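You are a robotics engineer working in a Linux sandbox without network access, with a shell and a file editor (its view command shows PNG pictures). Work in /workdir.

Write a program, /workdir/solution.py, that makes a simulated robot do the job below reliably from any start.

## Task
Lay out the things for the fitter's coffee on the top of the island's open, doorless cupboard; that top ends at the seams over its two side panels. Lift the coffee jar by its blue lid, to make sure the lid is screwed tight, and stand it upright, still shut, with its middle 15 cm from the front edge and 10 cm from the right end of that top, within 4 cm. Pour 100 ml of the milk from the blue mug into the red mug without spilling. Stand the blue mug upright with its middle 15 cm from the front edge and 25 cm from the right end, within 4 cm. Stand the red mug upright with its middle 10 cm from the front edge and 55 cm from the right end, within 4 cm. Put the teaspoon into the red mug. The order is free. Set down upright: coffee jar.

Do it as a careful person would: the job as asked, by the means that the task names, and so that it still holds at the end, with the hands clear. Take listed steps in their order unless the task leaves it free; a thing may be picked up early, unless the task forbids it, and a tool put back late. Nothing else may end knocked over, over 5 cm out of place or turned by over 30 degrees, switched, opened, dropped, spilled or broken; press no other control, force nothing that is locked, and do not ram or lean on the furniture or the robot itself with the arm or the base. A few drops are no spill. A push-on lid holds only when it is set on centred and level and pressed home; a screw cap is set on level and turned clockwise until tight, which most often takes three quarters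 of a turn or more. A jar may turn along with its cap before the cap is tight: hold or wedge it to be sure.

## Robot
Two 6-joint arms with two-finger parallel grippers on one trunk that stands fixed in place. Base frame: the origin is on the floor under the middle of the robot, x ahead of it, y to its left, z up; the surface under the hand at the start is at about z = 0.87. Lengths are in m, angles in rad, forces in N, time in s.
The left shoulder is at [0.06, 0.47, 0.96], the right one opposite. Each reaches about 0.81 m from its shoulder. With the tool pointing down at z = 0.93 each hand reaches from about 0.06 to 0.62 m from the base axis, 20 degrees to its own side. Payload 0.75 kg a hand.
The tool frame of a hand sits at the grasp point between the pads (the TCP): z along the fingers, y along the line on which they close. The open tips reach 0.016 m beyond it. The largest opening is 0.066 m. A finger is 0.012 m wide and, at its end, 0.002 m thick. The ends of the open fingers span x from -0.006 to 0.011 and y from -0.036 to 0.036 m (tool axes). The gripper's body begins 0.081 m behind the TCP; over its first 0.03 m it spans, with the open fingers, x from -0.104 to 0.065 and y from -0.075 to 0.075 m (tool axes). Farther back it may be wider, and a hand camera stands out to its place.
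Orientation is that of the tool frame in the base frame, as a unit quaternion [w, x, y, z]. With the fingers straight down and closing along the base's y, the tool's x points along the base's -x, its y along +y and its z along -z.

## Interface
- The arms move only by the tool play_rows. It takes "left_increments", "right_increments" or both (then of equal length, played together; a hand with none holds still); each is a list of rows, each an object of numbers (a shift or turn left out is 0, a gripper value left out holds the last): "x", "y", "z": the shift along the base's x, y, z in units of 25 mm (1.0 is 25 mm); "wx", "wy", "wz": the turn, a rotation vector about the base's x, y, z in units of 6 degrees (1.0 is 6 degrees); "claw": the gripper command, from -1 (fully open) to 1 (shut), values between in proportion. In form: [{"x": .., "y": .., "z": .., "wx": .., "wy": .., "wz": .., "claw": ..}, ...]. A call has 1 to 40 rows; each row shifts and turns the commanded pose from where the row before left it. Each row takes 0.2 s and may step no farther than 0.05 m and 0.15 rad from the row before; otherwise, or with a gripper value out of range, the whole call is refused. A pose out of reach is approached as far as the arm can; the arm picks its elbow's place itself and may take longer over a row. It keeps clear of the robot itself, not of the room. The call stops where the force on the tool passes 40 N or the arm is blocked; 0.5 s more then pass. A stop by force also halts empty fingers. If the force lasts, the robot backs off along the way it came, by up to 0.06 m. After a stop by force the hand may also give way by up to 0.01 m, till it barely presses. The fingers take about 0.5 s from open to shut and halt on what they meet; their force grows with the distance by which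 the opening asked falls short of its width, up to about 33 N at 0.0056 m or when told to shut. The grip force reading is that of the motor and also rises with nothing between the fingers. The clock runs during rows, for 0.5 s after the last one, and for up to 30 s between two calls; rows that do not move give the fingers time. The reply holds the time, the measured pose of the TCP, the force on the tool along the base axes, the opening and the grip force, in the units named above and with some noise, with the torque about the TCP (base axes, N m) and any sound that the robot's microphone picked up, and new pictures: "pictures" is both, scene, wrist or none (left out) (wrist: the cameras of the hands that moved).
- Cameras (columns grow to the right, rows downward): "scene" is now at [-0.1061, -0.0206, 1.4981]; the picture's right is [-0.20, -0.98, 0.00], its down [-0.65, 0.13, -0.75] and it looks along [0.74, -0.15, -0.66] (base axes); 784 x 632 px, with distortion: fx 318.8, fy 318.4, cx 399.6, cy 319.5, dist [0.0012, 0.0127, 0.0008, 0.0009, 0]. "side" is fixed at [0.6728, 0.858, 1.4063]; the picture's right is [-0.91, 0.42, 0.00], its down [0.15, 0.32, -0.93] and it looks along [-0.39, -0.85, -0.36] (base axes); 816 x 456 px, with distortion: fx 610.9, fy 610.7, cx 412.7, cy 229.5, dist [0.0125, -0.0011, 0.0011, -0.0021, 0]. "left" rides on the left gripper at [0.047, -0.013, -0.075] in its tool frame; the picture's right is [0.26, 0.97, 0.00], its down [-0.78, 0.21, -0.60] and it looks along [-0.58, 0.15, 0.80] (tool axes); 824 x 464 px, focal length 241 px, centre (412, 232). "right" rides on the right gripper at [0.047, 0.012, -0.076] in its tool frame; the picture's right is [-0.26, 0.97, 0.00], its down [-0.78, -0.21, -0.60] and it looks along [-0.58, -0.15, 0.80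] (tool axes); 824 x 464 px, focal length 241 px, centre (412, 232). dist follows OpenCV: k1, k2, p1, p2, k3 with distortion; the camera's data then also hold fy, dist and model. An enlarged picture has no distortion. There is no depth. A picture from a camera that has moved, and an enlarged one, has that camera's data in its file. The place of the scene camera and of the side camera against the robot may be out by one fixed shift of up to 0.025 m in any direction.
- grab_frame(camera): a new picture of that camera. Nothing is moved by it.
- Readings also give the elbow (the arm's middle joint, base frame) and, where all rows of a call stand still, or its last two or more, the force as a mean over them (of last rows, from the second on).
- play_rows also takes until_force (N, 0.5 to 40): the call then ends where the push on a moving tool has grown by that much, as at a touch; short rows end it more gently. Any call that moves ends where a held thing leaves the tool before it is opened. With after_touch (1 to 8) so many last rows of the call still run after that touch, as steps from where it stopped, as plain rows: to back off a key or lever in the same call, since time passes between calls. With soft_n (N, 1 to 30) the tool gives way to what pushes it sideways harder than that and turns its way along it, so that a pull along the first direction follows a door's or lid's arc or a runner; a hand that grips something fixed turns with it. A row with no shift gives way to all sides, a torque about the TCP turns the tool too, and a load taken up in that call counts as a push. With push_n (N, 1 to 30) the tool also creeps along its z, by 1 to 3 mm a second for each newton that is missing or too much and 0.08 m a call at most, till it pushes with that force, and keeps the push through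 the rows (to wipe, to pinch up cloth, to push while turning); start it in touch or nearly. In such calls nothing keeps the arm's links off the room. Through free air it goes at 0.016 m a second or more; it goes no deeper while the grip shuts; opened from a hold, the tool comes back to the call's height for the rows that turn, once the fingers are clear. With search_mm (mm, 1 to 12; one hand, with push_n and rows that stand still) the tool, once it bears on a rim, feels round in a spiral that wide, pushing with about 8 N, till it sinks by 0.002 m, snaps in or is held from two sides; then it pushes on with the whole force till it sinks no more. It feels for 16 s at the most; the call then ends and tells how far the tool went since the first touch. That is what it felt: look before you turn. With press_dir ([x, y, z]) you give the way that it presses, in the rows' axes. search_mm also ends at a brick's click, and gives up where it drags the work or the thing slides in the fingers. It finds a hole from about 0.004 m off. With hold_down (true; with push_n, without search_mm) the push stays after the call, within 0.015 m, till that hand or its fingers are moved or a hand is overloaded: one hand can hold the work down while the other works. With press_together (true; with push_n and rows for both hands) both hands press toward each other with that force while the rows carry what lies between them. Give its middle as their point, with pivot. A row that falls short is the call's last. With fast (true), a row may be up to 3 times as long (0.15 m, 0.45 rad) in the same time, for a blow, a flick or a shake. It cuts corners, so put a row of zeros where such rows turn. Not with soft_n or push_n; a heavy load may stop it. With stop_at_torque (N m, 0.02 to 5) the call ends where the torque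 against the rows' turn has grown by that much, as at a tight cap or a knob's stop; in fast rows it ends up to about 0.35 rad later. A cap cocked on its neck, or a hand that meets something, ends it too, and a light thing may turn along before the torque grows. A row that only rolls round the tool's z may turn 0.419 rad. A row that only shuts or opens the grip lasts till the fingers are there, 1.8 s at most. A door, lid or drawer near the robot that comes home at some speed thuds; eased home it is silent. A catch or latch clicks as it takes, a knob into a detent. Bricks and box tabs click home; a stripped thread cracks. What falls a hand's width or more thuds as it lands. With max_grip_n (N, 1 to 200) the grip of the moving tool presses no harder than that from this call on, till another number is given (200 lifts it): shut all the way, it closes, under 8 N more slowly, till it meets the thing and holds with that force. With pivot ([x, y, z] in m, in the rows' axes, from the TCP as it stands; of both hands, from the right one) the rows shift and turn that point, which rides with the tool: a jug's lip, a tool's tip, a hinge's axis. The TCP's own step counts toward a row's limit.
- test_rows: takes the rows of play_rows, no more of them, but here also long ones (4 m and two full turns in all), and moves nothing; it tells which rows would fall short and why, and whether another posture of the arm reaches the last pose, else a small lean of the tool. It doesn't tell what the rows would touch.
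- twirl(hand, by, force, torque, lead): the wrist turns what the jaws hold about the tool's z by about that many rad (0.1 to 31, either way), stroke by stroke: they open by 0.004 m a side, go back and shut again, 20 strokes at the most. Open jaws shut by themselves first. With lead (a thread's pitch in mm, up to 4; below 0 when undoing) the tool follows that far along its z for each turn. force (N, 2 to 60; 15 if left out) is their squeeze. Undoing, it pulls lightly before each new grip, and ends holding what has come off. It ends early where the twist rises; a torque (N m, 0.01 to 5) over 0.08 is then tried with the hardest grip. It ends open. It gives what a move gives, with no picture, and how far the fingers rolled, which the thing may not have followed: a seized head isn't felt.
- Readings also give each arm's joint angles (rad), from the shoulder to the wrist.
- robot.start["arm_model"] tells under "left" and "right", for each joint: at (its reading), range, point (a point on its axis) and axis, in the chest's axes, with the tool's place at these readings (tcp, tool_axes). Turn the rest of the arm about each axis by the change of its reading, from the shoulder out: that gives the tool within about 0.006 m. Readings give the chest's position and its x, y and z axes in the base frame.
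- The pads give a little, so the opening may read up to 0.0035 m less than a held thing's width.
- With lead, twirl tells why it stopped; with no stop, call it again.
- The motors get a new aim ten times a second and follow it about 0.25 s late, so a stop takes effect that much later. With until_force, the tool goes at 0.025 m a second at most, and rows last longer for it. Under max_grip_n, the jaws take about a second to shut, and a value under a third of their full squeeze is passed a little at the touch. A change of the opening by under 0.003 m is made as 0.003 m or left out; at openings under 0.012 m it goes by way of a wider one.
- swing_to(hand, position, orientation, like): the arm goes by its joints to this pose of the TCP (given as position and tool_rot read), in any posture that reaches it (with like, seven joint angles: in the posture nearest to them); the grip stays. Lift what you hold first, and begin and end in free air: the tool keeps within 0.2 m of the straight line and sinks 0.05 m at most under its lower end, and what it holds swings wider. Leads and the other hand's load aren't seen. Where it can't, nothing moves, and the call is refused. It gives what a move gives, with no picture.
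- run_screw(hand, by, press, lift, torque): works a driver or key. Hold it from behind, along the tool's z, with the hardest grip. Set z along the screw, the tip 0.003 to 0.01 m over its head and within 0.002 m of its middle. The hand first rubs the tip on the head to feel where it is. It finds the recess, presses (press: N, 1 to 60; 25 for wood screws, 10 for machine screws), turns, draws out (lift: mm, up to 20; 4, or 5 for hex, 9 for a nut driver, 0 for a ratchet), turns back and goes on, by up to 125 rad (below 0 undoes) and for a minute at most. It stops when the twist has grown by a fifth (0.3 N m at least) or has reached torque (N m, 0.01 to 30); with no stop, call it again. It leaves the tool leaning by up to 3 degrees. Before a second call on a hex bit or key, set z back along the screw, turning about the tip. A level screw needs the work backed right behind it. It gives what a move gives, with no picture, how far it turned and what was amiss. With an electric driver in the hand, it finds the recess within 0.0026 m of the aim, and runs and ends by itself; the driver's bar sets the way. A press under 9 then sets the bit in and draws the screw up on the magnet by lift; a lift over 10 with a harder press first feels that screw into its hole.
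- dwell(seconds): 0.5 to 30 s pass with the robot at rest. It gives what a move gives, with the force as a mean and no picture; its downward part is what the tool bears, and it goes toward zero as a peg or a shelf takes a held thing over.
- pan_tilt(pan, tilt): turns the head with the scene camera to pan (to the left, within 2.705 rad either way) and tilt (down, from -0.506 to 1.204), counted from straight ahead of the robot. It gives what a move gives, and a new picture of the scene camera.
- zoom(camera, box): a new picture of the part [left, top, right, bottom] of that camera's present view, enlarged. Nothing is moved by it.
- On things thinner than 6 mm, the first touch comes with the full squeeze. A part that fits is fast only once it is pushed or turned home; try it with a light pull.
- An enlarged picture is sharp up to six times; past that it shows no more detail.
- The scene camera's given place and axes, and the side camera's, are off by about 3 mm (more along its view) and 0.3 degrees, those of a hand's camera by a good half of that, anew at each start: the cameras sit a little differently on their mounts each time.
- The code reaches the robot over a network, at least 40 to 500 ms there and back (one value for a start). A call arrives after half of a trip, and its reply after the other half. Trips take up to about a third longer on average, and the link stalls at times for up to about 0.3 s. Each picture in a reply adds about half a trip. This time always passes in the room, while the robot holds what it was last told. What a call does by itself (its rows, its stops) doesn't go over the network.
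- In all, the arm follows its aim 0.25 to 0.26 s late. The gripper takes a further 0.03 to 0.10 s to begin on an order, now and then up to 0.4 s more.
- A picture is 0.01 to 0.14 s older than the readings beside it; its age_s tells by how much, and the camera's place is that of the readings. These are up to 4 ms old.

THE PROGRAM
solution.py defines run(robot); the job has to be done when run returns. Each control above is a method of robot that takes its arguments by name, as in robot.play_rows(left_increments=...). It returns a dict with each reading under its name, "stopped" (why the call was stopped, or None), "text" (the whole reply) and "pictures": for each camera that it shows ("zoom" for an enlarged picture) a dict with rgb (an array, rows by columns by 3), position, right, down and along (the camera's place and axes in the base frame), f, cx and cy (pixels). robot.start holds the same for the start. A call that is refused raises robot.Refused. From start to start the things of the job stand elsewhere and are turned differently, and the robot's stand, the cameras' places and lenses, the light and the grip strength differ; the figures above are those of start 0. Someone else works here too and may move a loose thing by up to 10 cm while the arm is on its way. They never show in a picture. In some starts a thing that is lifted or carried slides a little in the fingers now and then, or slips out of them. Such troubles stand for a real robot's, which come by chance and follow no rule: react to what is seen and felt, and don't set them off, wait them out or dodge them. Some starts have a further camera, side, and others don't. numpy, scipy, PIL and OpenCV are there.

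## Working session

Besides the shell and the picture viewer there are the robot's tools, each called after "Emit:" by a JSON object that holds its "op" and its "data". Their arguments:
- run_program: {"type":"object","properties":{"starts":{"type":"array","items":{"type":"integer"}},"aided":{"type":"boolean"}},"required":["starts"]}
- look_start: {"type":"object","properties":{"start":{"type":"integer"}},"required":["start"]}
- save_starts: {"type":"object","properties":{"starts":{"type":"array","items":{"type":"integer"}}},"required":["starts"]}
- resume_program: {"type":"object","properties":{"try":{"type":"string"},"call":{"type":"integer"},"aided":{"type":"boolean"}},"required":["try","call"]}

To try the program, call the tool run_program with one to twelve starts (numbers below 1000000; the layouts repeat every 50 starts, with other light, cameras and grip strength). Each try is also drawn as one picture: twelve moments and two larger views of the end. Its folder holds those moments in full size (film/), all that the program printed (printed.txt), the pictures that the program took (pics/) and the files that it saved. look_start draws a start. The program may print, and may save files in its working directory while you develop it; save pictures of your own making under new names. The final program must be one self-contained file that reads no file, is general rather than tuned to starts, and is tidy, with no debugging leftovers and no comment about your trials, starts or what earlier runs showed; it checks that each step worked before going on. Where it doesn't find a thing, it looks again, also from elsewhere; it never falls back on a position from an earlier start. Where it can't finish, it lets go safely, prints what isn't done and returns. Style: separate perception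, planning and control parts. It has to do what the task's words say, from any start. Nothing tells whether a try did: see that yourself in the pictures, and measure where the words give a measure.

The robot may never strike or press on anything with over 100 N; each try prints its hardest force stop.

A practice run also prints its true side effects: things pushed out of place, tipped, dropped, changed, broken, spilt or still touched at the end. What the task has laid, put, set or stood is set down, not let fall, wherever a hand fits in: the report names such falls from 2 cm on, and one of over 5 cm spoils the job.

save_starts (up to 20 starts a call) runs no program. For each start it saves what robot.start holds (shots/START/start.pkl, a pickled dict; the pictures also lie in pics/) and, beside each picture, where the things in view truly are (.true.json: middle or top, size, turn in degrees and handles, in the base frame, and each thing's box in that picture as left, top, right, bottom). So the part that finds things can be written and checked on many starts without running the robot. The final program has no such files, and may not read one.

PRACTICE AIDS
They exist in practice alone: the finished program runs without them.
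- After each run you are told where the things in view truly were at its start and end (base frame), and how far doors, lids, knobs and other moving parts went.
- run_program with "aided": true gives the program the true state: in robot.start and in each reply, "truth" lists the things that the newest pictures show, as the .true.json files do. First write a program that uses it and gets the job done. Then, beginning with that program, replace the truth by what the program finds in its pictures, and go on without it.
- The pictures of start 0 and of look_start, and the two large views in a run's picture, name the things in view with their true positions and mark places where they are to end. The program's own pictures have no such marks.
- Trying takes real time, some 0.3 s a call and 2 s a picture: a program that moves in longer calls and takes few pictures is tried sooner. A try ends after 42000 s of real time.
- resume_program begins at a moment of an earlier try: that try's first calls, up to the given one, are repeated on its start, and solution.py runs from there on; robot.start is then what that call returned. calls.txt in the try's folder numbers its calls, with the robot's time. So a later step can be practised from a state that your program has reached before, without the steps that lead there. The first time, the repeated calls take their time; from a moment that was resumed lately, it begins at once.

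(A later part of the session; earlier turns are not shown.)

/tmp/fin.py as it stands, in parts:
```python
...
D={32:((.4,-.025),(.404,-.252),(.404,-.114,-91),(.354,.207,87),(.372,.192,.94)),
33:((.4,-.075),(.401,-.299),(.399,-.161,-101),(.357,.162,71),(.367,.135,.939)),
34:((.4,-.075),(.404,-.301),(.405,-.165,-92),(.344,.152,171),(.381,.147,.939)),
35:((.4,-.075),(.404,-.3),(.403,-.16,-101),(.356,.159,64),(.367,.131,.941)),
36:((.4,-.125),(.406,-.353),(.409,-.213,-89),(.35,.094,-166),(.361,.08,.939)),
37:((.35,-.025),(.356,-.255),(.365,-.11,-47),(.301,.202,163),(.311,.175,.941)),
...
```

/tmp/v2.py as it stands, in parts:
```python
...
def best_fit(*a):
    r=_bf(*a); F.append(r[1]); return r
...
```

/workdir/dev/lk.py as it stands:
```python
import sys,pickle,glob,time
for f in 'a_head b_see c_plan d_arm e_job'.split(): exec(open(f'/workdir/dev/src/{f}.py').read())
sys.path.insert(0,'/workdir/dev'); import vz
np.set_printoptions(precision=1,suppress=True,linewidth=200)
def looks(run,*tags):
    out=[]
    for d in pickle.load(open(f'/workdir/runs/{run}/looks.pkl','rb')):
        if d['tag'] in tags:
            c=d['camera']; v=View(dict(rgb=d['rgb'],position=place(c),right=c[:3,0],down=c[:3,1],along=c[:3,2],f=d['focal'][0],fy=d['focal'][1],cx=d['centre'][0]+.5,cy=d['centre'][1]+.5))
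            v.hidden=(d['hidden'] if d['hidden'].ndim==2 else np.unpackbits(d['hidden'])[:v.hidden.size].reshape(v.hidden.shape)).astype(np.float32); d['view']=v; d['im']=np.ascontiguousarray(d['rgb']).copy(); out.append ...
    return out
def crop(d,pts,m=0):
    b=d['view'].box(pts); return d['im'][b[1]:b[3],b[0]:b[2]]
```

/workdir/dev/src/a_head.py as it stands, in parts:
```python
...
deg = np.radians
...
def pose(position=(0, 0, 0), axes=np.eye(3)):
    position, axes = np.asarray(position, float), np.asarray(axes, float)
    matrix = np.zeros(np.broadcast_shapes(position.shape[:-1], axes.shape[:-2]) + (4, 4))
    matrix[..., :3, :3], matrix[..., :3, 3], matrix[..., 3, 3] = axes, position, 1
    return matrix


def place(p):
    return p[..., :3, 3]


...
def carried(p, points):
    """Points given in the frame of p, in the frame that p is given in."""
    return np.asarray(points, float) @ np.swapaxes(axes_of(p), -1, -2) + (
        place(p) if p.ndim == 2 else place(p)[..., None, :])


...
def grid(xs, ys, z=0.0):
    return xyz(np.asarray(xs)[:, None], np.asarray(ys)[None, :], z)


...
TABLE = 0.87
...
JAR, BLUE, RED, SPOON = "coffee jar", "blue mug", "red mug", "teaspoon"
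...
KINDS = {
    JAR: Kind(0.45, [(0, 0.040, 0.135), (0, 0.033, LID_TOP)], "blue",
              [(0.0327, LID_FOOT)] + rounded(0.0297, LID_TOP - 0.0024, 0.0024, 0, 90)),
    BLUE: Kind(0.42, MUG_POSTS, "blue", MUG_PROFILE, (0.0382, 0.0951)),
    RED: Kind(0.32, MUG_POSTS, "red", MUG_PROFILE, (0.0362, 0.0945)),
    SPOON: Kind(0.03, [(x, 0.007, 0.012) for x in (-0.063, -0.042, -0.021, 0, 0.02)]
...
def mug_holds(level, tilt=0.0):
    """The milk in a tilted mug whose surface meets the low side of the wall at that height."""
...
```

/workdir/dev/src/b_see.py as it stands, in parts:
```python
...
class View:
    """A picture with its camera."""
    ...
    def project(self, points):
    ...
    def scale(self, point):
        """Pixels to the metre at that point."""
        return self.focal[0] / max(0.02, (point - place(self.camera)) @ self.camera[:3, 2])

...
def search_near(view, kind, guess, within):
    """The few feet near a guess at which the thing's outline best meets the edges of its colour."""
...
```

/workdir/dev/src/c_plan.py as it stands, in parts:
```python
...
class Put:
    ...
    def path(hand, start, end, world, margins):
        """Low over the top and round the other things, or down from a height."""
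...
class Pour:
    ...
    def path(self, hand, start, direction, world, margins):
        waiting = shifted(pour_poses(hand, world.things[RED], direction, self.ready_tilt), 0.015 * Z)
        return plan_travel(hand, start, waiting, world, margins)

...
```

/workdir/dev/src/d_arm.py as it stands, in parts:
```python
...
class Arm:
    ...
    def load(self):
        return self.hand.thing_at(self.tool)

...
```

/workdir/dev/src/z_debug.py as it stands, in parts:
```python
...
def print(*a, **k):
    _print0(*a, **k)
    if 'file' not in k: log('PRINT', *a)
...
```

```bash
cd /workdir; for s in 32 33 34 35 36 37 38 39 40 41; do echo $s $(ls runs/041_start$s/pics/*zoom.png | wc -l) $(grep -c zoom runs/041_start$s/calls.txt); done; ls runs/041_start32/pics | grep png | tr '\n' ' '; nproc
cat > /tmp/fin2.py <<'E'
exec(open('/workdir/dev/lk.py').read())
exec(''.join(open('/tmp/fin.py').readlines()[1:11]))
from multiprocessing import Pool
def one(s):
    c,j,b,r,sp=D[s]
    ax=lambda m:np.array(m[:2])-0.019*np.array([np.cos(deg(m[2])),np.sin(deg(m[2]))])
    pics=sorted(glob.glob(f'/workdir/runs/041_start{s}/pics/*zoom.png'),key=lambda f:int(f.split('/')[-1].split('_')[0]))
    red=pose(np.r_[ax(r),TABLE]); out=[]
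    for f in pics:
        v=View(vz.load(f[:-4]))
        if v.scale(place(red))<1800: continue
        head=place(v.camera)[2]>1.4
        uv=v.project(carried(red,[[0,0,.05]]))[0]
        if not (abs(uv/v.size-.5)<.25).all(): continue
        try: p,fit=best_fit(v,KINDS[RED],search_near(v,KINDS[RED],red,0.04),*( (0.003,0.02) if head else (0.06,0.02)))
        except Exception as e: continue
        if fit<0.4: continue
        lv,pl=(milk_level_from_afar if head else milk_level_from_above)(v,p)
        out.append(f"{f.split('/')[-1].split('_')[0]}{'H' if head else 'h'} {mug_holds(lv):.0f}({pl:.1f})")
    return s,out
with Pool(4) as P:
    for s,o in P.imap(one,D): print(s,' '.join(o))
E
python3 /tmp/fin2.py
```

```text
32 67 67
33 67 67
34 67 67
35 77 77
36 124 124
37 90 90
38 107 107
39 74 74
40 99 99
41 67 67
000_left.png 000_right.png 000_scene.png 000_side.png 005_scene.png 006_zoom.png 007_zoom.png 010_zoom.png 011_zoom.png 014_zoom.png 021_zoom.png 023_zoom.png 026_zoom.png 029_zoom.png 032_zoom.png 035_zoom.png 036_zoom.png 038_zoom.png 041_zoom.png 053_zoom.png 056_zoom.png 057_zoom.png 060_zoom.png 070_zoom.png 073_zoom.png 074_zoom.png 075_zoom.png 086_zoom.png 090_zoom.png 091_zoom.png 095_zoom.png 109_zoom.png 119_zoom.png 120_zoom.png 122_zoom.png 125_zoom.png 127_zoom.png 128_zoom.png 131_zoom.png 137_zoom.png 140_zoom.png 141_zoom.png 142_zoom.png 144_zoom.png 149_zoom.png 150_zoom.png 151_zoom.png 163_zoom.png 164_zoom.png 166_zoom.png 169_zoom.png 171_zoom.png 173_zoom.png 176_zoom.png 177_zoom.png 181_zoom.png 185_zoom.png 188_zoom.png 189_zoom.png 190_zoom.png 200_zoom.png 202_zoom.png 203_zoom.png 205_zoom.png 217_zoom.png 219_zoom.png 221_zoom.png 222_zoom.png 226_zoom.png 235_zoom.png 237_zoom.png 239_zoom.png 2
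32 073h 143(0.0) 075H 75(0.2) 142H 278(0.1) 144H 277(0.1) 169H 106(0.8) 171h 105(0.9) 219h 83(0.1) 221h 71(-0.0) 222h 89(0.0) 226h 211(-0.1) 235H 108(0.7) 237h 113(0.9)
33 066h 123(0.0) 137H 280(0.1) 139H 280(0.0) 164H 101(0.7) 166h 99(0.8) 224h 87(0.0) 234H 106(0.7) 236h 107(0.8)
34 069H 125(0.1) 138H 275(0.1) 140H 76(0.1) 165H 106(0.7) 234H 107(0.7)
35 133h 98(0.0) 175h 91(0.0) 185H 71(0.1) 192H 40(0.2) 215H 105(0.8) 218h 106(0.5) 281H 110(0.7) 283h 112(0.6)
36 168H 202(0.1) 222H 268(0.0) 224H 224(0.0) 247H 108(0.7) 249h 108(0.8) 434h 70(-0.0) 436h 35(-0.1) 437h 239(-0.2) 447H 116(0.7) 449h 115(1.0)
37 014h 123(0.0) 056h 170(-0.2) 058H 262(0.1) 126H 276(0.1) 130H 55(0.1) 155H 111(0.8) 277h 97(-0.1) 279h 116(-0.1) 280h 110(0.1) 290H 118(0.7)
38 097H 95(0.5) 198H 82(0.1) 201H 204(0.1) 224H 96(0.6) 227h 95(0.9) 321h 219(0.0) 323H 99(0.2) 359h 90(0.0) 367H 103(0.6) 370h 118(0.8)
39 066h 122(0.0) 068H 106(0.1) 158H 110(0.3) 164H 80(0.2) 187H 103(0.8) 189h 101(1.1) 246h 67(0.1) 255H 108(0.6) 257h 110(0.6)
40 092h 214(-0.2) 094H 209(0.1) 160H 272(0.1) 162H 94(0.1) 185H 101(0.6) 330h 91(0.4) 331h 92(0.4) 342H 107(0.7)
41 068H 244(0.0) 125h 142(0.0) 134H 95(0.1) 139H 85(0.1) 164H 100(0.7) 218h 44(0.1) 222h 180(-0.1) 231H 108(0.7)
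```

```bash
cd /workdir; cat > /tmp/ov.py <<'E'
import sys,glob,json,cv2,numpy as np
sys.path.insert(0,'/workdir/dev'); import vz
run=sys.argv[1]; lo,hi=int(sys.argv[2]),int(sys.argv[3])
pics=sorted(glob.glob(f'/workdir/runs/{run}/pics/*zoom.png'),key=lambda f:int(f.split('/')[-1].split('_')[0]))
ims=[]
for f in pics:
    n=int(f.split('/')[-1].split('_')[0])
    if not lo<=n<=hi: continue
    c=vz.load(f[:-4])
    if c['position'][2]>1.4 and c['position'][0]<0.05 and c['f']<1100:
        im=c['rgb'].copy(); cv2.putText(im,str(n),(10,50),0,1.6,(255,255,0),4); ims.append(im)
print(len(ims)); vz.grid(ims,int(sys.argv[4]),'/tmp/a.png',int(sys.argv[5]))
E
python3 /tmp/ov.py 041_start36 0 260 5 230
```

```text
34
```

View /tmp/a.png

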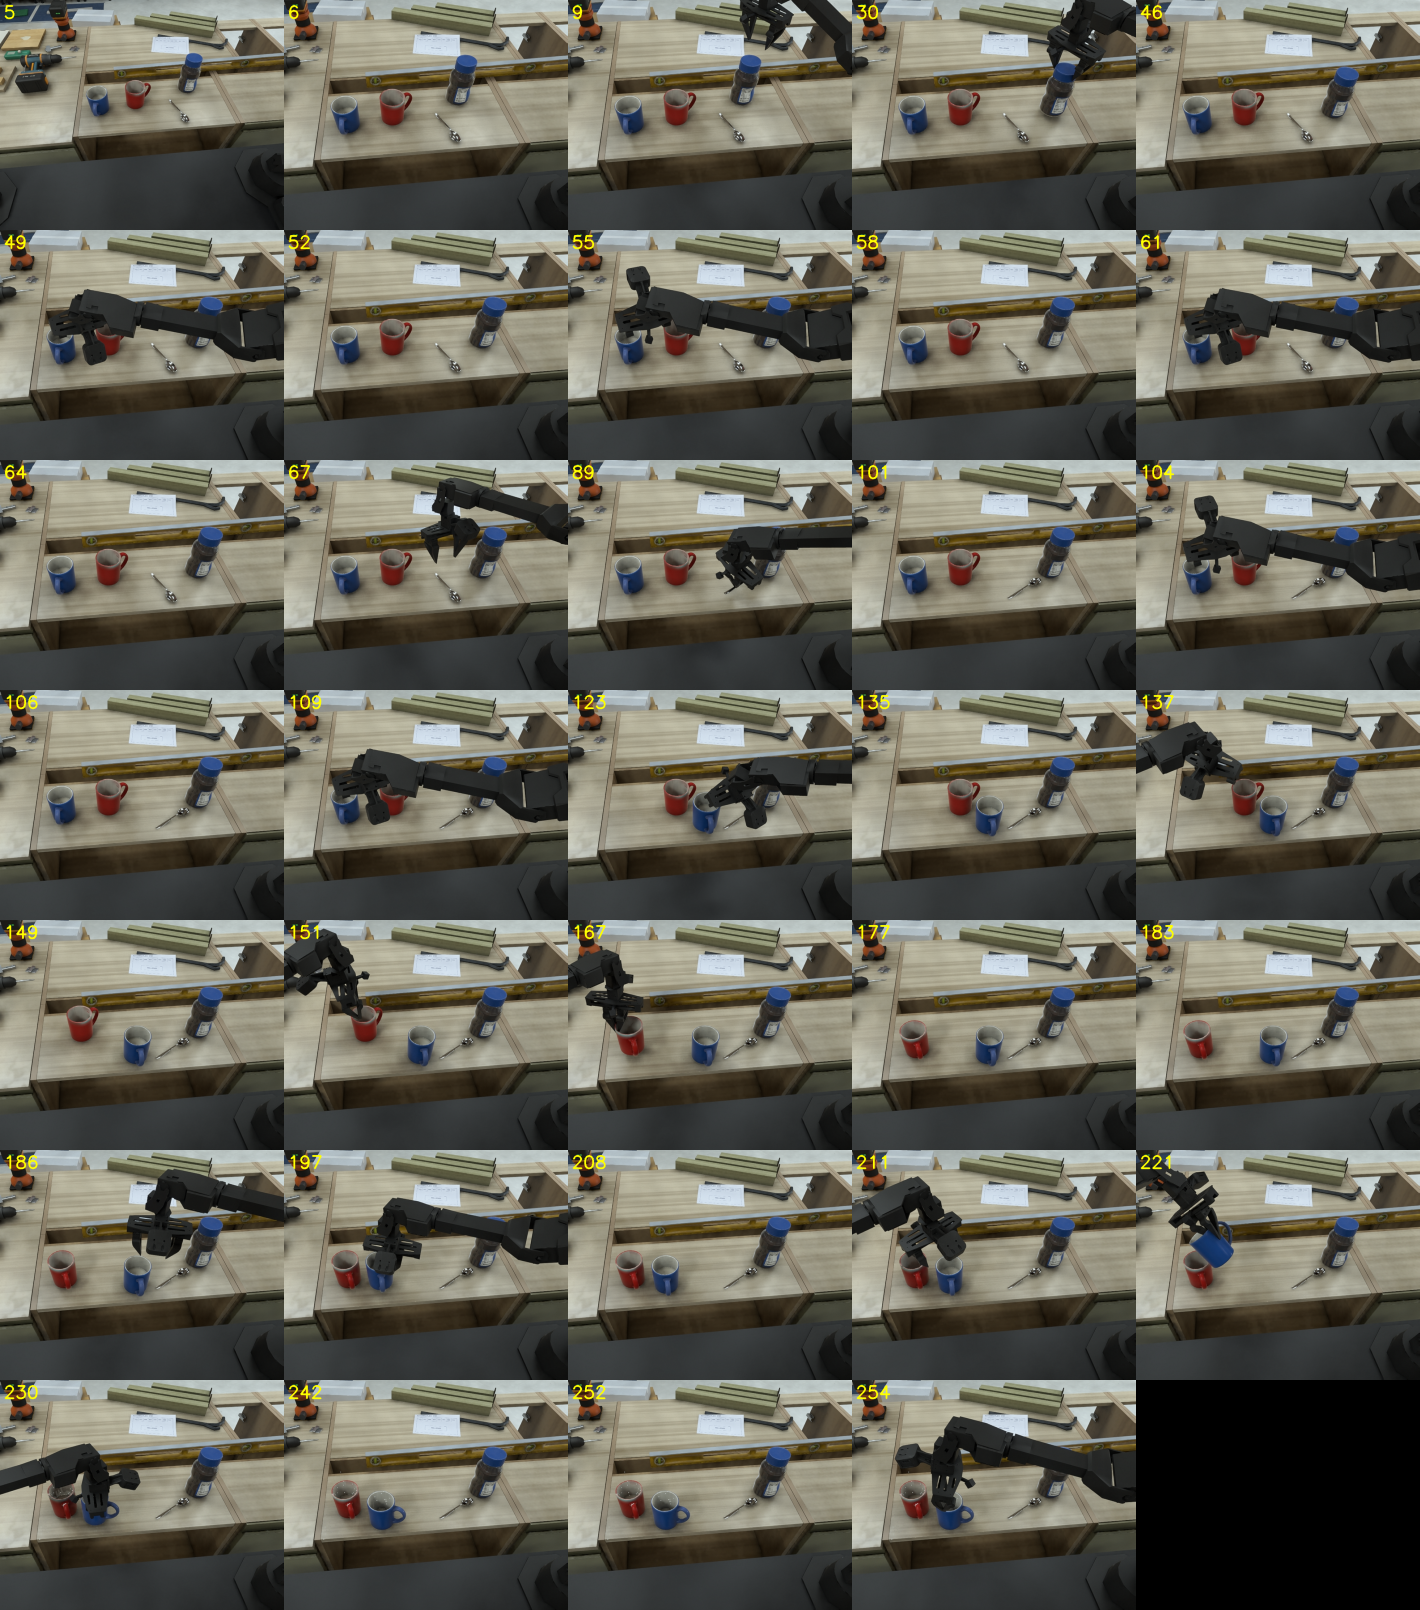

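```bash
cd /workdir; cat dev/src/z_debug.py; sed -n 1,368p dev/src/b_see.py
```

```text
# ================= DEBUG (dev builds only) =================
import time as _time, pickle as _pickle, os as _os
np.set_printoptions(precision=1, suppress=True, linewidth=200)
_LOG = open('log.txt', 'w'); _S = dict(truth={}, clock=0, n=0, pic=0, rec=[], looks=[]); _CFG = dict(replay=None, record=False)
def log(*a):
    print(f"[{_S['n']} t{_S['clock']:.0f}]", *a, file=_LOG, flush=True)
def _truth(name):
    return _S['truth'].get(name)
class _Proxy:
    def __init__(s, r):
        s._r = r; s.start = r.start; s.Refused = r.Refused; s._old = []
        if _CFG['replay']:
            path, n = _CFG['replay']; old = _pickle.load(open(path + '/replies.pkl', 'rb')); s.start = old[0]; s._old = old[1:n + 1]
        s._see(s.start)
    def _see(s, rep):
        _S['rec'].append(rep); _S['clock'] = rep.get('clock', _S['clock']); _S['last_reply'] = rep
        if rep.get('stopped'): log('STOPPED', str(rep['stopped'])[:80], [np.round(rep[k + '_position'], 3).tolist() for k in ('left', 'right')])
        for k in ('left', 'right'):
            if k + '_force' in rep and norm(np.array(rep[k + '_force'])) > 34 and _S.get('F' + k) != round(rep[k + '_position'][2], 3): _S['F' + k] = round(rep[k + '_position'][2], 3); log('   force', k, np.round(rep[k + '_force']), 'elbow', rep[k + '_joint angles'][3])
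        t = rep.get('text', ''); W = ('thud', 'heard', 'sound', 'click', 'crack', 'short')
        if any(w in t for w in W): log('SOUND', [l[:200] for l in t.split('\n') if any(w in l for w in W)])
        if rep.get('truth'):
            T = rep['truth'] if isinstance(rep['truth'], list) else rep['truth']['things']; _S['mugs'] = [t for t in T if t['name'] == 'mug']
            for t in T: _S['truth'][t['name']] = t
    def __getattr__(s, k):
        f = getattr(s._r, k)
        def call(**kw):
            rep = s._old.pop(0) if s._old else f(**kw); _S['n'] += 1; s._see(rep); return rep
        return call
def _wrap(cls, name, after=None, before=None):
    f = getattr(cls, name)
    def g(self, *a, **k):
        b = before(self, *a, **k) if before else None
        r = f(self, *a, **k)
        if after: after(self, r, b, *a, **k)
        return r
    setattr(cls, name, g)
def _keep(tag, view, **more):
    if len(_S['looks']) < 30 and not (tag == 'level' and len(_S['looks']) > 14): _S['looks'].append(dict(tag=tag, n=_S['n'], rgb=view.rgb.astype(np.uint8), camera=view.camera, focal=view.focal, centre=view.centre, hidden=np.packbits(view.hidden > 0), **more))
def _mm(v): return np.round(np.asarray(v) * 1e3, 1)
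def _w(job): return ' '.join(f"{n.split()[0]}{np.round(job.world.on_top(place(p))[:2]*1e3).astype(int)}{np.degrees(heading(p)):.0f}" for n, p in job.world.things.items())
def _tr(name):
    if name in MUGS: return [(t['centre'], t['yaw'], t['tilt']) for t in _S.get('mugs', [])]
    t = _truth(name); return t and (t['centre'], t['yaw'], t['tilt'])
_fit0 = fit_round; _fs0 = find_spoon; _bf0 = best_fit; _sv0 = standing_spoon_votes
def fit_round(view, kind, *a, **k):
    r = _fit0(view, kind, *a, **k); _S['fit'] = r[1]; _S['last'] = (view, kind, r[0]); return r
def best_fit(view, *a, **k):
    r = _bf0(view, *a, **k); _S['fit'] = r[1]; _S['last'] = (view, None, r[0]); return r
def find_spoon(view, *a, **k):
    r = _fs0(view, *a, **k); _S['fit'] = r[1]; _S['last'] = (view, None, r[0]); return r
def _lv(f):
    def g(view, p):
        r = f(view, p); log(f' level {r[0]*1e3:.1f} plain {r[1]:.2f} ml {mug_holds(r[0]):.0f}'); _keep('level', view, p=p); return r
    return g
milk_level_from_afar = _lv(milk_level_from_afar); milk_level_from_above = _lv(milk_level_from_above)
def standing_spoon_votes(view, p):
    r = _sv0(view, p); log(f' standing {5*np.argmax(r)} {r.max():.2f}'); _keep('standing', view, p=p, truth=_truth(SPOON)); return r
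_fh0 = find_held_spoon; _fheld0 = fit_held
def fit_held(view, *a):
    r = _fheld0(view, *a); _S['fit'] = r[1]; _S['last'] = (view, None, r[0]); return r
def find_held_spoon(before, view, poses):
    r = _fh0(before, view, poses); e = poses[11 * 6 + 2]; t = _truth(SPOON)
    log(f' HELD fit {r[1]:.2f} swing', np.degrees(turn_between(e, r[0])) @ axes_of(e), f'tilt {np.degrees(tilt_of(r[0])):.0f} true', t and t['tilt']); _keep('held0', before); _keep('held', view, p=r[0], e=e); return r
def _slant(arm): return np.degrees(Rotation.from_matrix(arm.limb.slant).as_rotvec())
_wrap(Job, 'survey', lambda j, r, b: log('survey', _w(j)))
_wrap(Job, 'gauge', lambda j, r, b: log('GAUGE all', j.all_milk, 'blue', j.in_blue, 'red', j.in_red))
_wrap(Job, 'glance', lambda j, r, b: r and log('MOVED', _w(j)))
_wrap(Job, 'find_the_top', lambda j, r, b: log('top', _mm(place(j.world.top)), np.degrees(heading(j.world.top)), 'dz', _mm(j.head.too_high)))
_wrap(Job, 'carry_out', before=lambda j, p: log('PLAN', p.hand.limb.side, p.hand.name, type(p.errand).__name__, 'lean', round(np.degrees(np.arccos(-p.hand.grip[2, 2]))), 'az', round(np.degrees(np.arctan2(p.hand.grip[1, 3], p.hand.grip[0, 3]))), 'end', _mm(j.world.on_top(place(p.end))[:2]) if isinstance(p.errand, Put) else np.degrees(p.end)))
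def _sight(j, r, b, arm, n, *a):
    log(f" sight {n.split()[0]} {_S['fit']:.2f} off", _mm(arm.limb.offset), 'slant', _slant(arm), f"head {np.degrees(heading(j.world.things[n])):.0f}")
    if n == JAR: log('   lid in tool', _mm(carried(np.linalg.inv(r[0].camera @ np.linalg.inv(arm.mount)) @ r[1], 0.153 * Z)))
_wrap(Job, 'sight', _sight)
def _hold(j, r, b, arm):
    a, c = np.linalg.inv(b), np.linalg.inv(arm.hand.grip); h = head_of(arm.hand.name)
    log(f" hold {_S['fit']:.2f} w {arm.width*1e3:.1f} moved", _mm(carried(c, h) - carried(a, h)), np.degrees(turn_between(a, c)))
_wrap(Job, 'check_hold', _hold, lambda j, arm: arm.hand.grip)
_wrap(Job, 'locate_load', lambda j, r, b, arm, *a: log(f" locate {r} {_S['fit']:.2f} off", _mm(arm.limb.offset), 'slant', _slant(arm), f'tilt {np.degrees(tilt_of(arm.load)):.1f}'))
_wrap(Arm, 'touch_down', lambda a, r, b, e: log(f" touch exp {e*1e3:.1f} went {(b[0]-place(a.read)[2])*1e3:.1f} calls {_S['n']-b[1]}"), lambda a, e: (place(a.read)[2], _S['n']))
_wrap(Arm, 'follow', before=lambda arm, path, *a: arm.hand.holding and len(path) > 6 and place(arm.hand.thing_at(path))[:, 2].max() > TABLE + 0.05 and log('  path z', (place(arm.hand.thing_at(path))[::3, 2] * 1e3 - 870).astype(int), 'tilt', np.degrees(tilt_of(arm.hand.thing_at(path)))[::3].astype(int)))
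def _pour_before(j, arm, *a): _S['pouring'] = j
def _follow(arm, r, b, path, *a):
    j = _S.get('pouring')
    if j and arm.hand.holding and len(path) > 7 and np.allclose(path[-1], path[-5]) and tilt_of(arm.load) > deg(50):
        e = arm.load; v = j.head.look(np.vstack([around(BLUE, e, 0.02), around(RED, j.world.things[RED], 0.02)])); p, q = _fit0(v, KINDS[BLUE], e, 0.06, 0.01)
        log(f" FULL want {np.degrees(tilt_of(arm.hand.thing_at(path[-1]))):.1f} read {np.degrees(tilt_of(e)):.1f} seen {np.degrees(tilt_of(p)):.1f} q {q:.2f} d", _mm(place(p) - place(e)), [t[2] for t in _tr(BLUE)]); _S['pouring'] = None
_wrap(Job, 'pour', before=_pour_before); _wrap(Arm, 'follow', _follow)
_wrap(Arm, 'set_fingers', lambda a, r, b, o: o == 0 and log(f" shut w {a.width*1e3:.1f} shift", _mm(place(a.read) - b)), lambda a, o: place(a.read).copy())
def _rec(j):
    if j.world and 'last' in _S: _keep('trouble', _S['last'][0], p=_S['last'][2]); log('RECOVER', [(a.hand.name, a.hand.holding, a.width) for a in j.arms.values()], f"fit {_S.get('fit',0):.2f}")
_wrap(Job, 'make_safe', before=_rec)
_move0 = Arm.move
def _move(arm, target, *a, **k):
    _S['misses'] = []; _S['target'] = target
    try: _move0(arm, target, *a, **k)
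    finally:
        m = _S.pop('misses')
        if max([norm(v) for v in m] + [0]) > 6 or len(m) > 3: log('  move', arm.side, *m)
Arm.move = _move
_wrap(Arm, 'follow', lambda arm, r, b, *a: 'misses' in _S and _S['misses'].append(_mm(place(arm.tool) - place(_S['target']))))
_ov0 = Job.overview
def _ov(j):
    v = _ov0(j); _S['overview'] = v; return v
Job.overview = _ov
_wrap(Job, 'glance', lambda j, r, b: r and _keep('glance', _S['overview'], things=dict(j.world.things), top=j.world.top))
_print0 = print
def print(*a, **k):
    _print0(*a, **k)
    if 'file' not in k: log('PRINT', *a)
_run0 = run
def run(robot):
    try: _run0(_Proxy(robot))
    finally:
        _pickle.dump(_S['looks'], open('looks.pkl', 'wb'))
        if _CFG['record']: _pickle.dump(_S['rec'], open('replies.pkl', 'wb'))
# ======================================================================================
# Perception
# ======================================================================================

# Corners of the open finger on the side of +y, in the tool frame: four at each of four sections.
FINGER = np.array([[x, 0.0331 + y, z] for z, xs, ys in (
    (0.016, (-0.0017, 0.0082), (0.0, 0.0021)),
    (-0.020, (-0.0146, 0.0150), (0.0035, 0.0190)),
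    (-0.045, (-0.024, 0.023), (0.008, 0.040)),
    (-0.065, (-0.030, 0.018), (0.012, 0.050))) for x in xs for y in ys])


class View:
    """A picture with its camera."""

    def __init__(self, picture):
        self.rgb = np.asarray(picture["rgb"], np.float32)
        self.size = np.array(self.rgb.shape[1::-1])
        u, _, vt = np.linalg.svd(np.c_[picture["right"], picture["down"], picture["along"]])
        self.camera = pose(picture["position"], u @ vt)
        self.focal = np.array([picture["f"], picture.get("fy", picture["f"])])
        self.centre = np.array([picture["cx"], picture["cy"]]) - 0.5
        self.distortion = picture.get("dist")
        self.hidden = np.zeros(self.rgb.shape[:2], np.float32)
        self.tints = {}

    def project(self, points):
        local = (points - place(self.camera)) @ axes_of(self.camera)
        flat = local[..., :2] / np.maximum(local[..., 2:], np.maximum(norm(local[..., None, :2]) / 7, 1e-3))
        if self.distortion is not None:
            k1, k2, p1, p2, k3 = self.distortion
            x, y = flat[..., 0], flat[..., 1]
            r = np.minimum(x * x + y * y, 4)
            gain = 1 + k1 * r + k2 * r ** 2 + k3 * r ** 3
            flat = np.stack([x * gain + 2 * p1 * x * y + p2 * (r + 2 * x * x),
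                             y * gain + p1 * (r + 2 * y * y) + 2 * p2 * x * y], -1)
        return flat * self.focal + self.centre

    def scale(self, point):
        """Pixels to the metre at that point."""
        return self.focal[0] / max(0.02, (point - place(self.camera)) @ self.camera[:3, 2])

    def box(self, points):
        """The part of the picture that holds these points, as zoom takes it."""
        pixels = self.project(np.reshape(points, (-1, 3)))
        low = np.clip(pixels.min(0), 0, self.size - 40)
        return [int(v) for v in np.r_[low, np.clip(pixels.max(0), low + 40, self.size)]]

    @staticmethod
    def sample(image, pixels, outside=0.0):
        rows = pixels.astype(np.float32).reshape(-1, pixels.shape[-2], 2)
        values = cv2.remap(image, rows, None, cv2.INTER_LINEAR, borderValue=(outside,) * 3)
        return values.reshape(pixels.shape[:-1] + image.shape[2:])

    def shows(self, pixels):
        inside = np.all((pixels > 3) & (pixels < self.size - 4), -1)
        return inside & (self.sample(self.hidden, pixels) < 0.5)

    def silhouette(self, points, margin=0):
        """The mask of a convex shape, given by points that lie close enough to follow it out of the picture."""
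        mask = np.zeros(self.hidden.shape, np.float32)
        points = np.reshape(points, (-1, 3))
        points = points[unit(points - place(self.camera)) @ self.camera[:3, 2] > 0.15]
        if len(points):
            hull = cv2.convexHull(np.round(self.project(points)).astype(np.int32))
            cv2.fillConvexPoly(mask, hull, 1)
            cv2.polylines(mask, [hull], True, 1, max(1, 2 * int(np.ceil(margin))))
        return mask

    def hide(self, points, margin=0):
        self.hidden = np.maximum(self.hidden, self.silhouette(points, margin))

    def behind(self, things):
        """The same picture with the bodies of these things left out."""
        view = copy.copy(self)
        for name, p in things.items():
            _, radius, height = KINDS[name].posts[0]
            view.hide(carried(p, circle(radius + 0.003, [[0], [max(height, head_of(name)[2])]])))
        return view

    def tint(self, colour):
        if colour not in self.tints:
            r, g, b = np.moveaxis(cv2.GaussianBlur(self.rgb, (0, 0), 0.8), 2, 0)
            self.tints[colour] = (b - r if colour == "blue" else r - 2 * g + 0.6 * b) / (r + g + b + 40)
        return self.tints[colour]

    def painted(self, colour):
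        """1 where the picture has that colour, 0 where not."""
        return np.clip((self.tint(colour) - (0.06 if colour == "blue" else 0.10)) / 0.08, 0, 1)


def find_mount(view, mount):
    """Where a hand's camera truly sits in the tool frame, from the outline of the open fingers."""
    grey, position = view.rgb.mean(2), place(mount).copy()

    def pixels_from(camera, points):
        view.camera = pose(camera, axes_of(mount))
        return view.project(points)

    for reach in (14, 10, 6, 4, 3, 3):
        points, normals = [], []
        for corners in (FINGER[:8], FINGER[:8] * [1, -1, 1]):
            pixels = pixels_from(position, corners)
            hull = cv2.convexHull(pixels.astype(np.float32), returnPoints=False)[:, 0]
            for i, j in np.sort(np.c_[hull, np.roll(hull, -1)]):
                side = pixels[j] - pixels[i]
                if i < 4 and norm(side) > 9:
                    normal = unit([side[1], -side[0]])
                    shares = np.linspace(0.2, 0.8, 10) if j < 4 else np.linspace(0.06, 0.5, 10)
                    points += list(corners[i] + shares[:, None] * (corners[j] - corners[i]))
                    normals += [normal * np.sign(normal @ (pixels[i] - pixels.mean(0)))] * 10
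        points, normals = np.array(points), np.array(normals)
        pixels, steps = pixels_from(position, points), np.arange(-reach - 2, reach + 2.1, 0.5)
        profile = view.sample(grey, pixels[:, None] + steps[:, None] * normals[:, None])
        rise = ndimage.gaussian_filter1d(profile, 1.5, axis=1, order=1) * (abs(steps) <= reach)
        offsets = peak_centre(rise, steps, steps[np.argmax(rise / (profile + 10), 1)], 2.1)
        slopes = np.stack([((pixels_from(position + 1e-5 * e, points) - pixels) * normals).sum(1) / 1e-5
                           for e in np.eye(3)], 1)
        position = position + robust_step(slopes, offsets, np.clip(rise.max(1) / 8, 0, 1), 0.15 * reach,
                                          place(mount) - position, np.full(3, 0.003))
    return pose(position, axes_of(mount))


def peak_centre(strength, steps, near, width):
    strength = strength * (abs(steps - near[:, None]) <= width)
    strength = np.maximum(strength - 0.5 * strength.max(1, keepdims=True), 0)
    return (strength * steps).sum(1) / (strength.sum(1) + 1e-9)


def robust_step(slopes, offsets, weights, tolerance, prior, prior_sd):
    """Least squares that disregards offsets much farther off than the tolerance."""
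    step = np.zeros(slopes.shape[1])
    for k in range(8):
        w = weights / (1 + ((offsets - slopes @ step) / (tolerance * (1 + 3 * 0.5 ** k))) ** 2) ** 2
        step = np.linalg.solve(slopes.T @ (w[:, None] * slopes) + np.diag(prior_sd ** -2.0),
                               slopes.T @ (w * offsets) + prior * prior_sd ** -2.0)
    return step


# ---- The top -------------------------------------------------------------------------

def find_top(view):
    """The top's pose from its front edge and the brown edges of its side panels, or None."""
    step = 0.002
    xs, ys = np.arange(0.10, 0.56, step), np.arange(-0.62, 0.46, step)
    width, panel = round(TOP_WIDTH / step), round(PANEL / step)

    def front_edge(yaw):
        """The board's face is a band a little darker than the top, with the dark opening below it."""
        frame = pose(TABLE * Z, about(Z, yaw))
        flat = view.sample(view.rgb, view.project(carried(frame, grid(xs, ys))))
        rise = ndimage.gaussian_filter1d(np.log(flat.sum(2) + 30), 0.8, axis=0, order=1)
        rise = ndimage.uniform_filter1d(np.clip(rise, -0.3, 0.3), width, axis=1)
        edge = (rise[:-5] + 0.7 * rise[5:])[:-70].max(1)
        return edge.max(), np.argmax(edge) + 5, frame, flat

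    plainness, front, frame, flat = max(map(front_edge, deg(np.arange(-6, 6.1, 0.5))), key=lambda e: e[0])
    band = flat[front + 4:front + 60]
    brown = np.median((band[..., 0] - band[..., 1]) / (band.sum(2) + 30), 0)
    strip = ndimage.uniform_filter1d(brown, panel)
    half, rights = panel // 2 + 1, np.arange(2 * panel, len(ys) - width - 2 * panel)
    right = (np.minimum(strip[rights - half], strip[rights + half])
             - np.maximum(strip[rights - half - panel], strip[rights + half + panel]))
    left = strip[rights + width - half] - strip[rights + width - half - panel]
    score = np.minimum(right, 0.025) + 0.5 * np.clip(left, 0, 0.015)
    if plainness < 0.06 or score.max() < 0.01:
        return None
    return frame @ pose((xs[front], ys[rights[np.argmax(score)]], 0))


# ---- Mugs and lid --------------------------------------------------------------------

def skin(kind):
    return np.vstack([circle(*ring) for ring in kind.profile])


def around(name, p, margin):
    """Points that span a thing and some room round it."""
    return np.vstack([carried(p, circle(radius + margin, h)[::12] + x * X)
                      for x, radius, height in KINDS[name].posts for h in (-0.3 * margin, height + 0.3 * margin)])


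def head_of(name):
    """The middle of a thing's upper face, in its own frame."""
    return Z * KINDS[name].profile[-1][1] if name != SPOON else Z * 0.008


def search_round(view, kind, feet, count=4):
    """The few feet, of those given, at which an upright thing of this kind best explains the colours."""
    (_, low), (_, high) = kind.profile[0], kind.profile[-1]
    radius = max(r for r, _ in kind.profile)
    toward = place(view.camera) - feet
    facing = np.arctan2(toward[:, 1], toward[:, 0])[:, None]
    side = np.arccos(np.clip(radius / norm(toward[:, :2]), 0, 0.95))[:, None]
    paint = view.painted(kind.colour)

    def share(*rings):
        pixels = view.project(feet[:, None] + np.concatenate([circle(*r) for r in rings], 1))
        shown = view.shows(pixels)
        return (view.sample(paint, pixels) * shown).sum(1) / (shown.sum(1) + 3)

    wall, whole = facing + side * np.linspace(-0.8, 0.8, 7), facing + deg(np.arange(0, 360, 30))
    heights = low + (high - low) * np.array([0.15, 0.4, 0.65, 0.85])
    inside = [(radius - 0.002, h, wall) for h in heights]
    outside = [(radius + 0.008, h, facing + side * np.array([-1, 1])) for h in heights]
    outside += [(radius + 0.004, low - 0.005, wall), (radius + 0.008, high, np.pi + wall)]
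    (outside if kind.lip else inside).append((radius - 0.011, high, whole))
    return best_few(feet, share(*inside) - share(*outside), count, 0.03)


def search_near(view, kind, guess, within):
    """The few feet near a guess at which the thing's outline best meets the edges of its colour."""
    points, normals = outline(view, kind, guess)
    scale = view.scale(carried(guess, kind.profile[-1][1] * Z))
    slope = np.gradient(cv2.GaussianBlur(view.tint(kind.colour), (0, 0), 1.0))[::-1]
    slack = cv2.getStructuringElement(cv2.MORPH_ELLIPSE, (2 * int(0.0018 * scale) + 1,) * 2)
    steps = np.arange(-within, within + 0.001, 0.003)
    shifts = np.vstack([grid(steps, steps, z).reshape(-1, 3) for z in np.arange(-0.015, 0.016, 0.005)])
    angles, score = np.round(np.arctan2(normals[:, 1], normals[:, 0]) / deg(20)) * deg(20), 0
    for angle in np.unique(angles):
        fall = -slope[0] * np.cos(angle) - slope[1] * np.sin(angle)
        aslant = abs(slope[1] * np.cos(angle) - slope[0] * np.sin(angle))
        edge = np.clip((fall - 2 * aslant - 0.003) / 0.006, 0, 1) * (1 - view.hidden)
        pixels = view.project(points[angles == angle] + shifts[:, None])
        score += view.sample(cv2.dilate(edge.astype(np.float32), slack), pixels).sum(1)
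    return best_few(place(guess) + shifts, score / len(points), 4, 0.012)


def best_few(feet, score, count, apart):
    found = []
    while len(found) < count and score.max() > 0.1:
        found.append(feet[np.argmax(score)])
        score[norm(feet - found[-1]) < apart] = 0
    return found


def best_fit(view, kind, feet, tilt_sd, height_sd):
    """The best fitting pose of a thing that stands near one of these feet, and how well it fits."""
    best = (None, 0.0)
    for foot in feet:
        best = max(best, fit_round(view, kind, pose(foot), tilt_sd, height_sd), key=lambda fit: fit[1])
        if best[1] > 0.6:
            break
    return best


def spaced(view, loop, count):
    """Points evenly spread in the picture along a closed loop, with their outward normals there."""
    loop = np.vstack([loop, loop[:1]])
    pixels = view.project(loop)
    sides = np.diff(pixels, axis=0)
    lengths = norm(sides) + 1e-9
    reached = np.r_[0, np.cumsum(lengths)]
    wanted = (np.arange(count) + 0.5) / count * reached[-1]
    i = np.clip(np.searchsorted(reached, wanted) - 1, 0, len(lengths) - 1)
    points = loop[i] + ((wanted - reached[i]) / lengths[i])[:, None] * (loop[i + 1] - loop[i])
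    normals = np.c_[sides[i, 1], -sides[i, 0]] / lengths[i, None]
    return points, normals * np.sign(np.sum(normals * (view.project(points) - pixels.mean(0))))


def outline(view, kind, p):
    """Points where the thing's colour ends, with normals that point out of the colour."""
    surface = carried(p, skin(kind))
    hull = cv2.convexHull(view.project(surface).astype(np.float32), returnPoints=False)[:, 0]
    points, normals = spaced(view, surface[hull], 160)
    if kind.lip and (place(view.camera) - place(p)) @ p[:3, 2] > kind.lip[1] + 0.02:
        lip, outward = spaced(view, carried(p, circle(*kind.lip)), 80)
        points, normals = np.vstack([points, lip]), np.vstack([normals, -outward])
    return points, normals


def colour_edges(view, colour, pixels, normals, reach):
    """How far along each normal the colour ends, and how plainly."""
    steps = np.arange(-reach - 2, reach + 2.1, 0.5)
    rays = pixels[:, None] + steps[:, None] * normals[:, None]
    beside = 1.5 * np.c_[-normals[:, 1], normals[:, 0]][:, None]
    tint, rgb = (sum(view.sample(image, rays + k * beside) for k in (-1, 0, 1)) / 3
                 for image in (view.tint(colour), view.rgb))
    fall = -2 * ndimage.gaussian_filter1d(tint, 2, axis=1, order=1)
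    best = np.argmax(fall * np.exp(-0.5 * (steps / (0.8 * reach)) ** 2) * (abs(steps) <= reach), 1)
    strength = fall[np.arange(len(best)), best]
    change = norm(ndimage.gaussian_filter1d(rgb, 1.5, axis=1, order=1))
    return peak_centre(change, steps, steps[best], 1.6), (strength > 0.008) * np.clip(strength / 0.025, 0, 1)


def fit_round(view, kind, guess, tilt_sd=0.1, height_sd=0.03):
    """The pose that lays the outline on the picture's edges, and the share of it that fits."""
    p, middle = guess, Z * (kind.profile[0][1] + kind.profile[-1][1]) / 2
    for reach in (0.015, 0.012, 0.008, 0.006, 0.005, 0.003, 0.002, 0.002, 0.0012, 0.0012):
        centre = carried(p, middle)
        points, normals = outline(view, kind, p)
        pixels, scale = view.project(points), view.scale(centre)
        offsets, weights = colour_edges(view, kind.colour, pixels, normals, np.clip(reach * scale, 2.5, 90))
        shown = view.shows(pixels)
        motions = list(np.eye(3)) + [np.cross(p[:3, k], points - centre) for k in (0, 1)]
        slopes = np.stack([((view.project(points + 1e-5 * m) - pixels) * normals).sum(1) / 1e-5
                           for m in motions], 1)
        prior = np.r_[carried(guess, middle) - centre, np.cross(p[:3, 2], guess[:3, 2]) @ p[:3, :2]]
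        tolerance = max(0.2 * reach * scale, 0.3)
        step = robust_step(slopes, offsets, weights * shown / (4 * tolerance) ** 2, tolerance, prior,
                           np.array([0.03, 0.03, height_sd, tilt_sd, tilt_sd]))
        p = shifted(turned(p, spin(p[:3, :2] @ step[3:]), centre), step[:3])
    fits = shown & (weights > 0.2) & (abs(offsets - slopes @ step) < max(0.0006 * scale, 0.7))
    return p, fits.sum() / max(shown.sum(), 0.7 * len(shown))


def fit_held(view, kind, expected):
    """Like fit_round, for a thing that may have slid down in the fingers."""
    best = (expected, 0.0)
    for slide in (0, 0.01, 0.02, 0.03):
        best = max(best, fit_round(view, kind, shifted(expected, -slide * Z), 0.1, 0.02), key=lambda fit: fit[1])
        if best[1] > 0.6:
            break
    return best


def lookalike_at(view, name, p, world):
    """Whether another thing of the same colour fills the part of the picture where this one would be."""
    pixel = view.project(carried(p, [head_of(name)]))
    return any(view.sample(view.silhouette(carried(q, skin(KINDS[other]))), pixel)[0] > 0.5
               for other, q in world.without(name).things.items()
               if KINDS[name].colour and KINDS[other].colour == KINDS[name].colour)


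def handle_votes(view, name, p, world):
    """For every 5 degrees of heading, how well a handle pointing that way suits the picture."""
    kind = KINDS[name]
    frames = p @ pose(axes=about(Z, deg(np.arange(0, 360, 5.0)) - heading(p)))
    loop = np.vstack([HANDLE, HANDLE + 0.004 * unit(HANDLE - (0.045, 0, 0.055))])
    pixels = view.project(carried(frames, loop))
    body = view.silhouette(carried(p, skin(kind)), 0.001 * view.scale(place(p)))
    clear = view.sample(body, pixels) < 0.5
    votes = clear * (1.5 * view.sample(view.painted(kind.colour), pixels) - 0.5)
    # Against its own mug a handle shows only by its shading.
    light = cv2.GaussianBlur(np.log(view.rgb.sum(2) + 30), (0, 0), 1.0)
    on, left, right = (view.sample(light, view.project(carried(frames, loop + y * Y)))
                       for y in (0, 0.010, -0.010))
    in_front = ~clear & (frames[:, :3, 0] @ (place(view.camera) - place(p)) > 0)[:, None]
    votes += in_front * (0.6 * np.clip((on - np.maximum(left, right)) / 0.15, 0, 1) - 0.15)
    for q in world.without(name, SPOON, STANDING).things.values():
        if norm(place(q) - place(view.camera)) < norm(place(p) - place(view.camera)):
            votes *= 1 - view.sample(view.silhouette(carried(q, circle(MUG_RADIUS, [[0], [MUG_HEIGHT]]))), pixels)
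    return (votes * view.shows(pixels)).sum(1)


def with_handle(p, votes):
    best = deg(5.0 * np.argmax(ndimage.gaussian_filter1d(votes, 1, mode="wrap")))
    return p @ pose(axes=about(Z, best - heading(p)))


def seen_through_mouth(view, p, points):
    """The pixels of points in or over a mug, and whether the picture shows them."""
    eye, pixels = carried(np.linalg.inv(p), place(view.camera)), view.project(carried(p, points))
    at_mouth = points + (eye - points) * (MUG_HEIGHT - points[..., 2:]) / (eye[2] - points[..., 2:])
    clear = (norm(at_mouth[..., :2]) < bore(MUG_HEIGHT) - 0.0012) | (points[..., 2] > MUG_HEIGHT)
    return pixels, clear & view.shows(pixels)


def far_wall(view, p):
    """The inside of a mug's far wall, unrolled: the rows' heights, the light, and what is in view."""
    eye = carried(np.linalg.inv(p), place(view.camera))
    heights = np.arange(0.08, 0.003, -0.00025)[:, None]
    wall = circle(bore(heights), heights, np.arctan2(-eye[1], -eye[0]) + deg(np.arange(-70, 71.0)))
    pixels, shown = seen_through_mouth(view, p, wall)
    light = np.log(view.sample(view.rgb, pixels).mean(2) + 5)
    return heights[:, 0], ndimage.gaussian_filter1d(light, 2, axis=0), shown
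```

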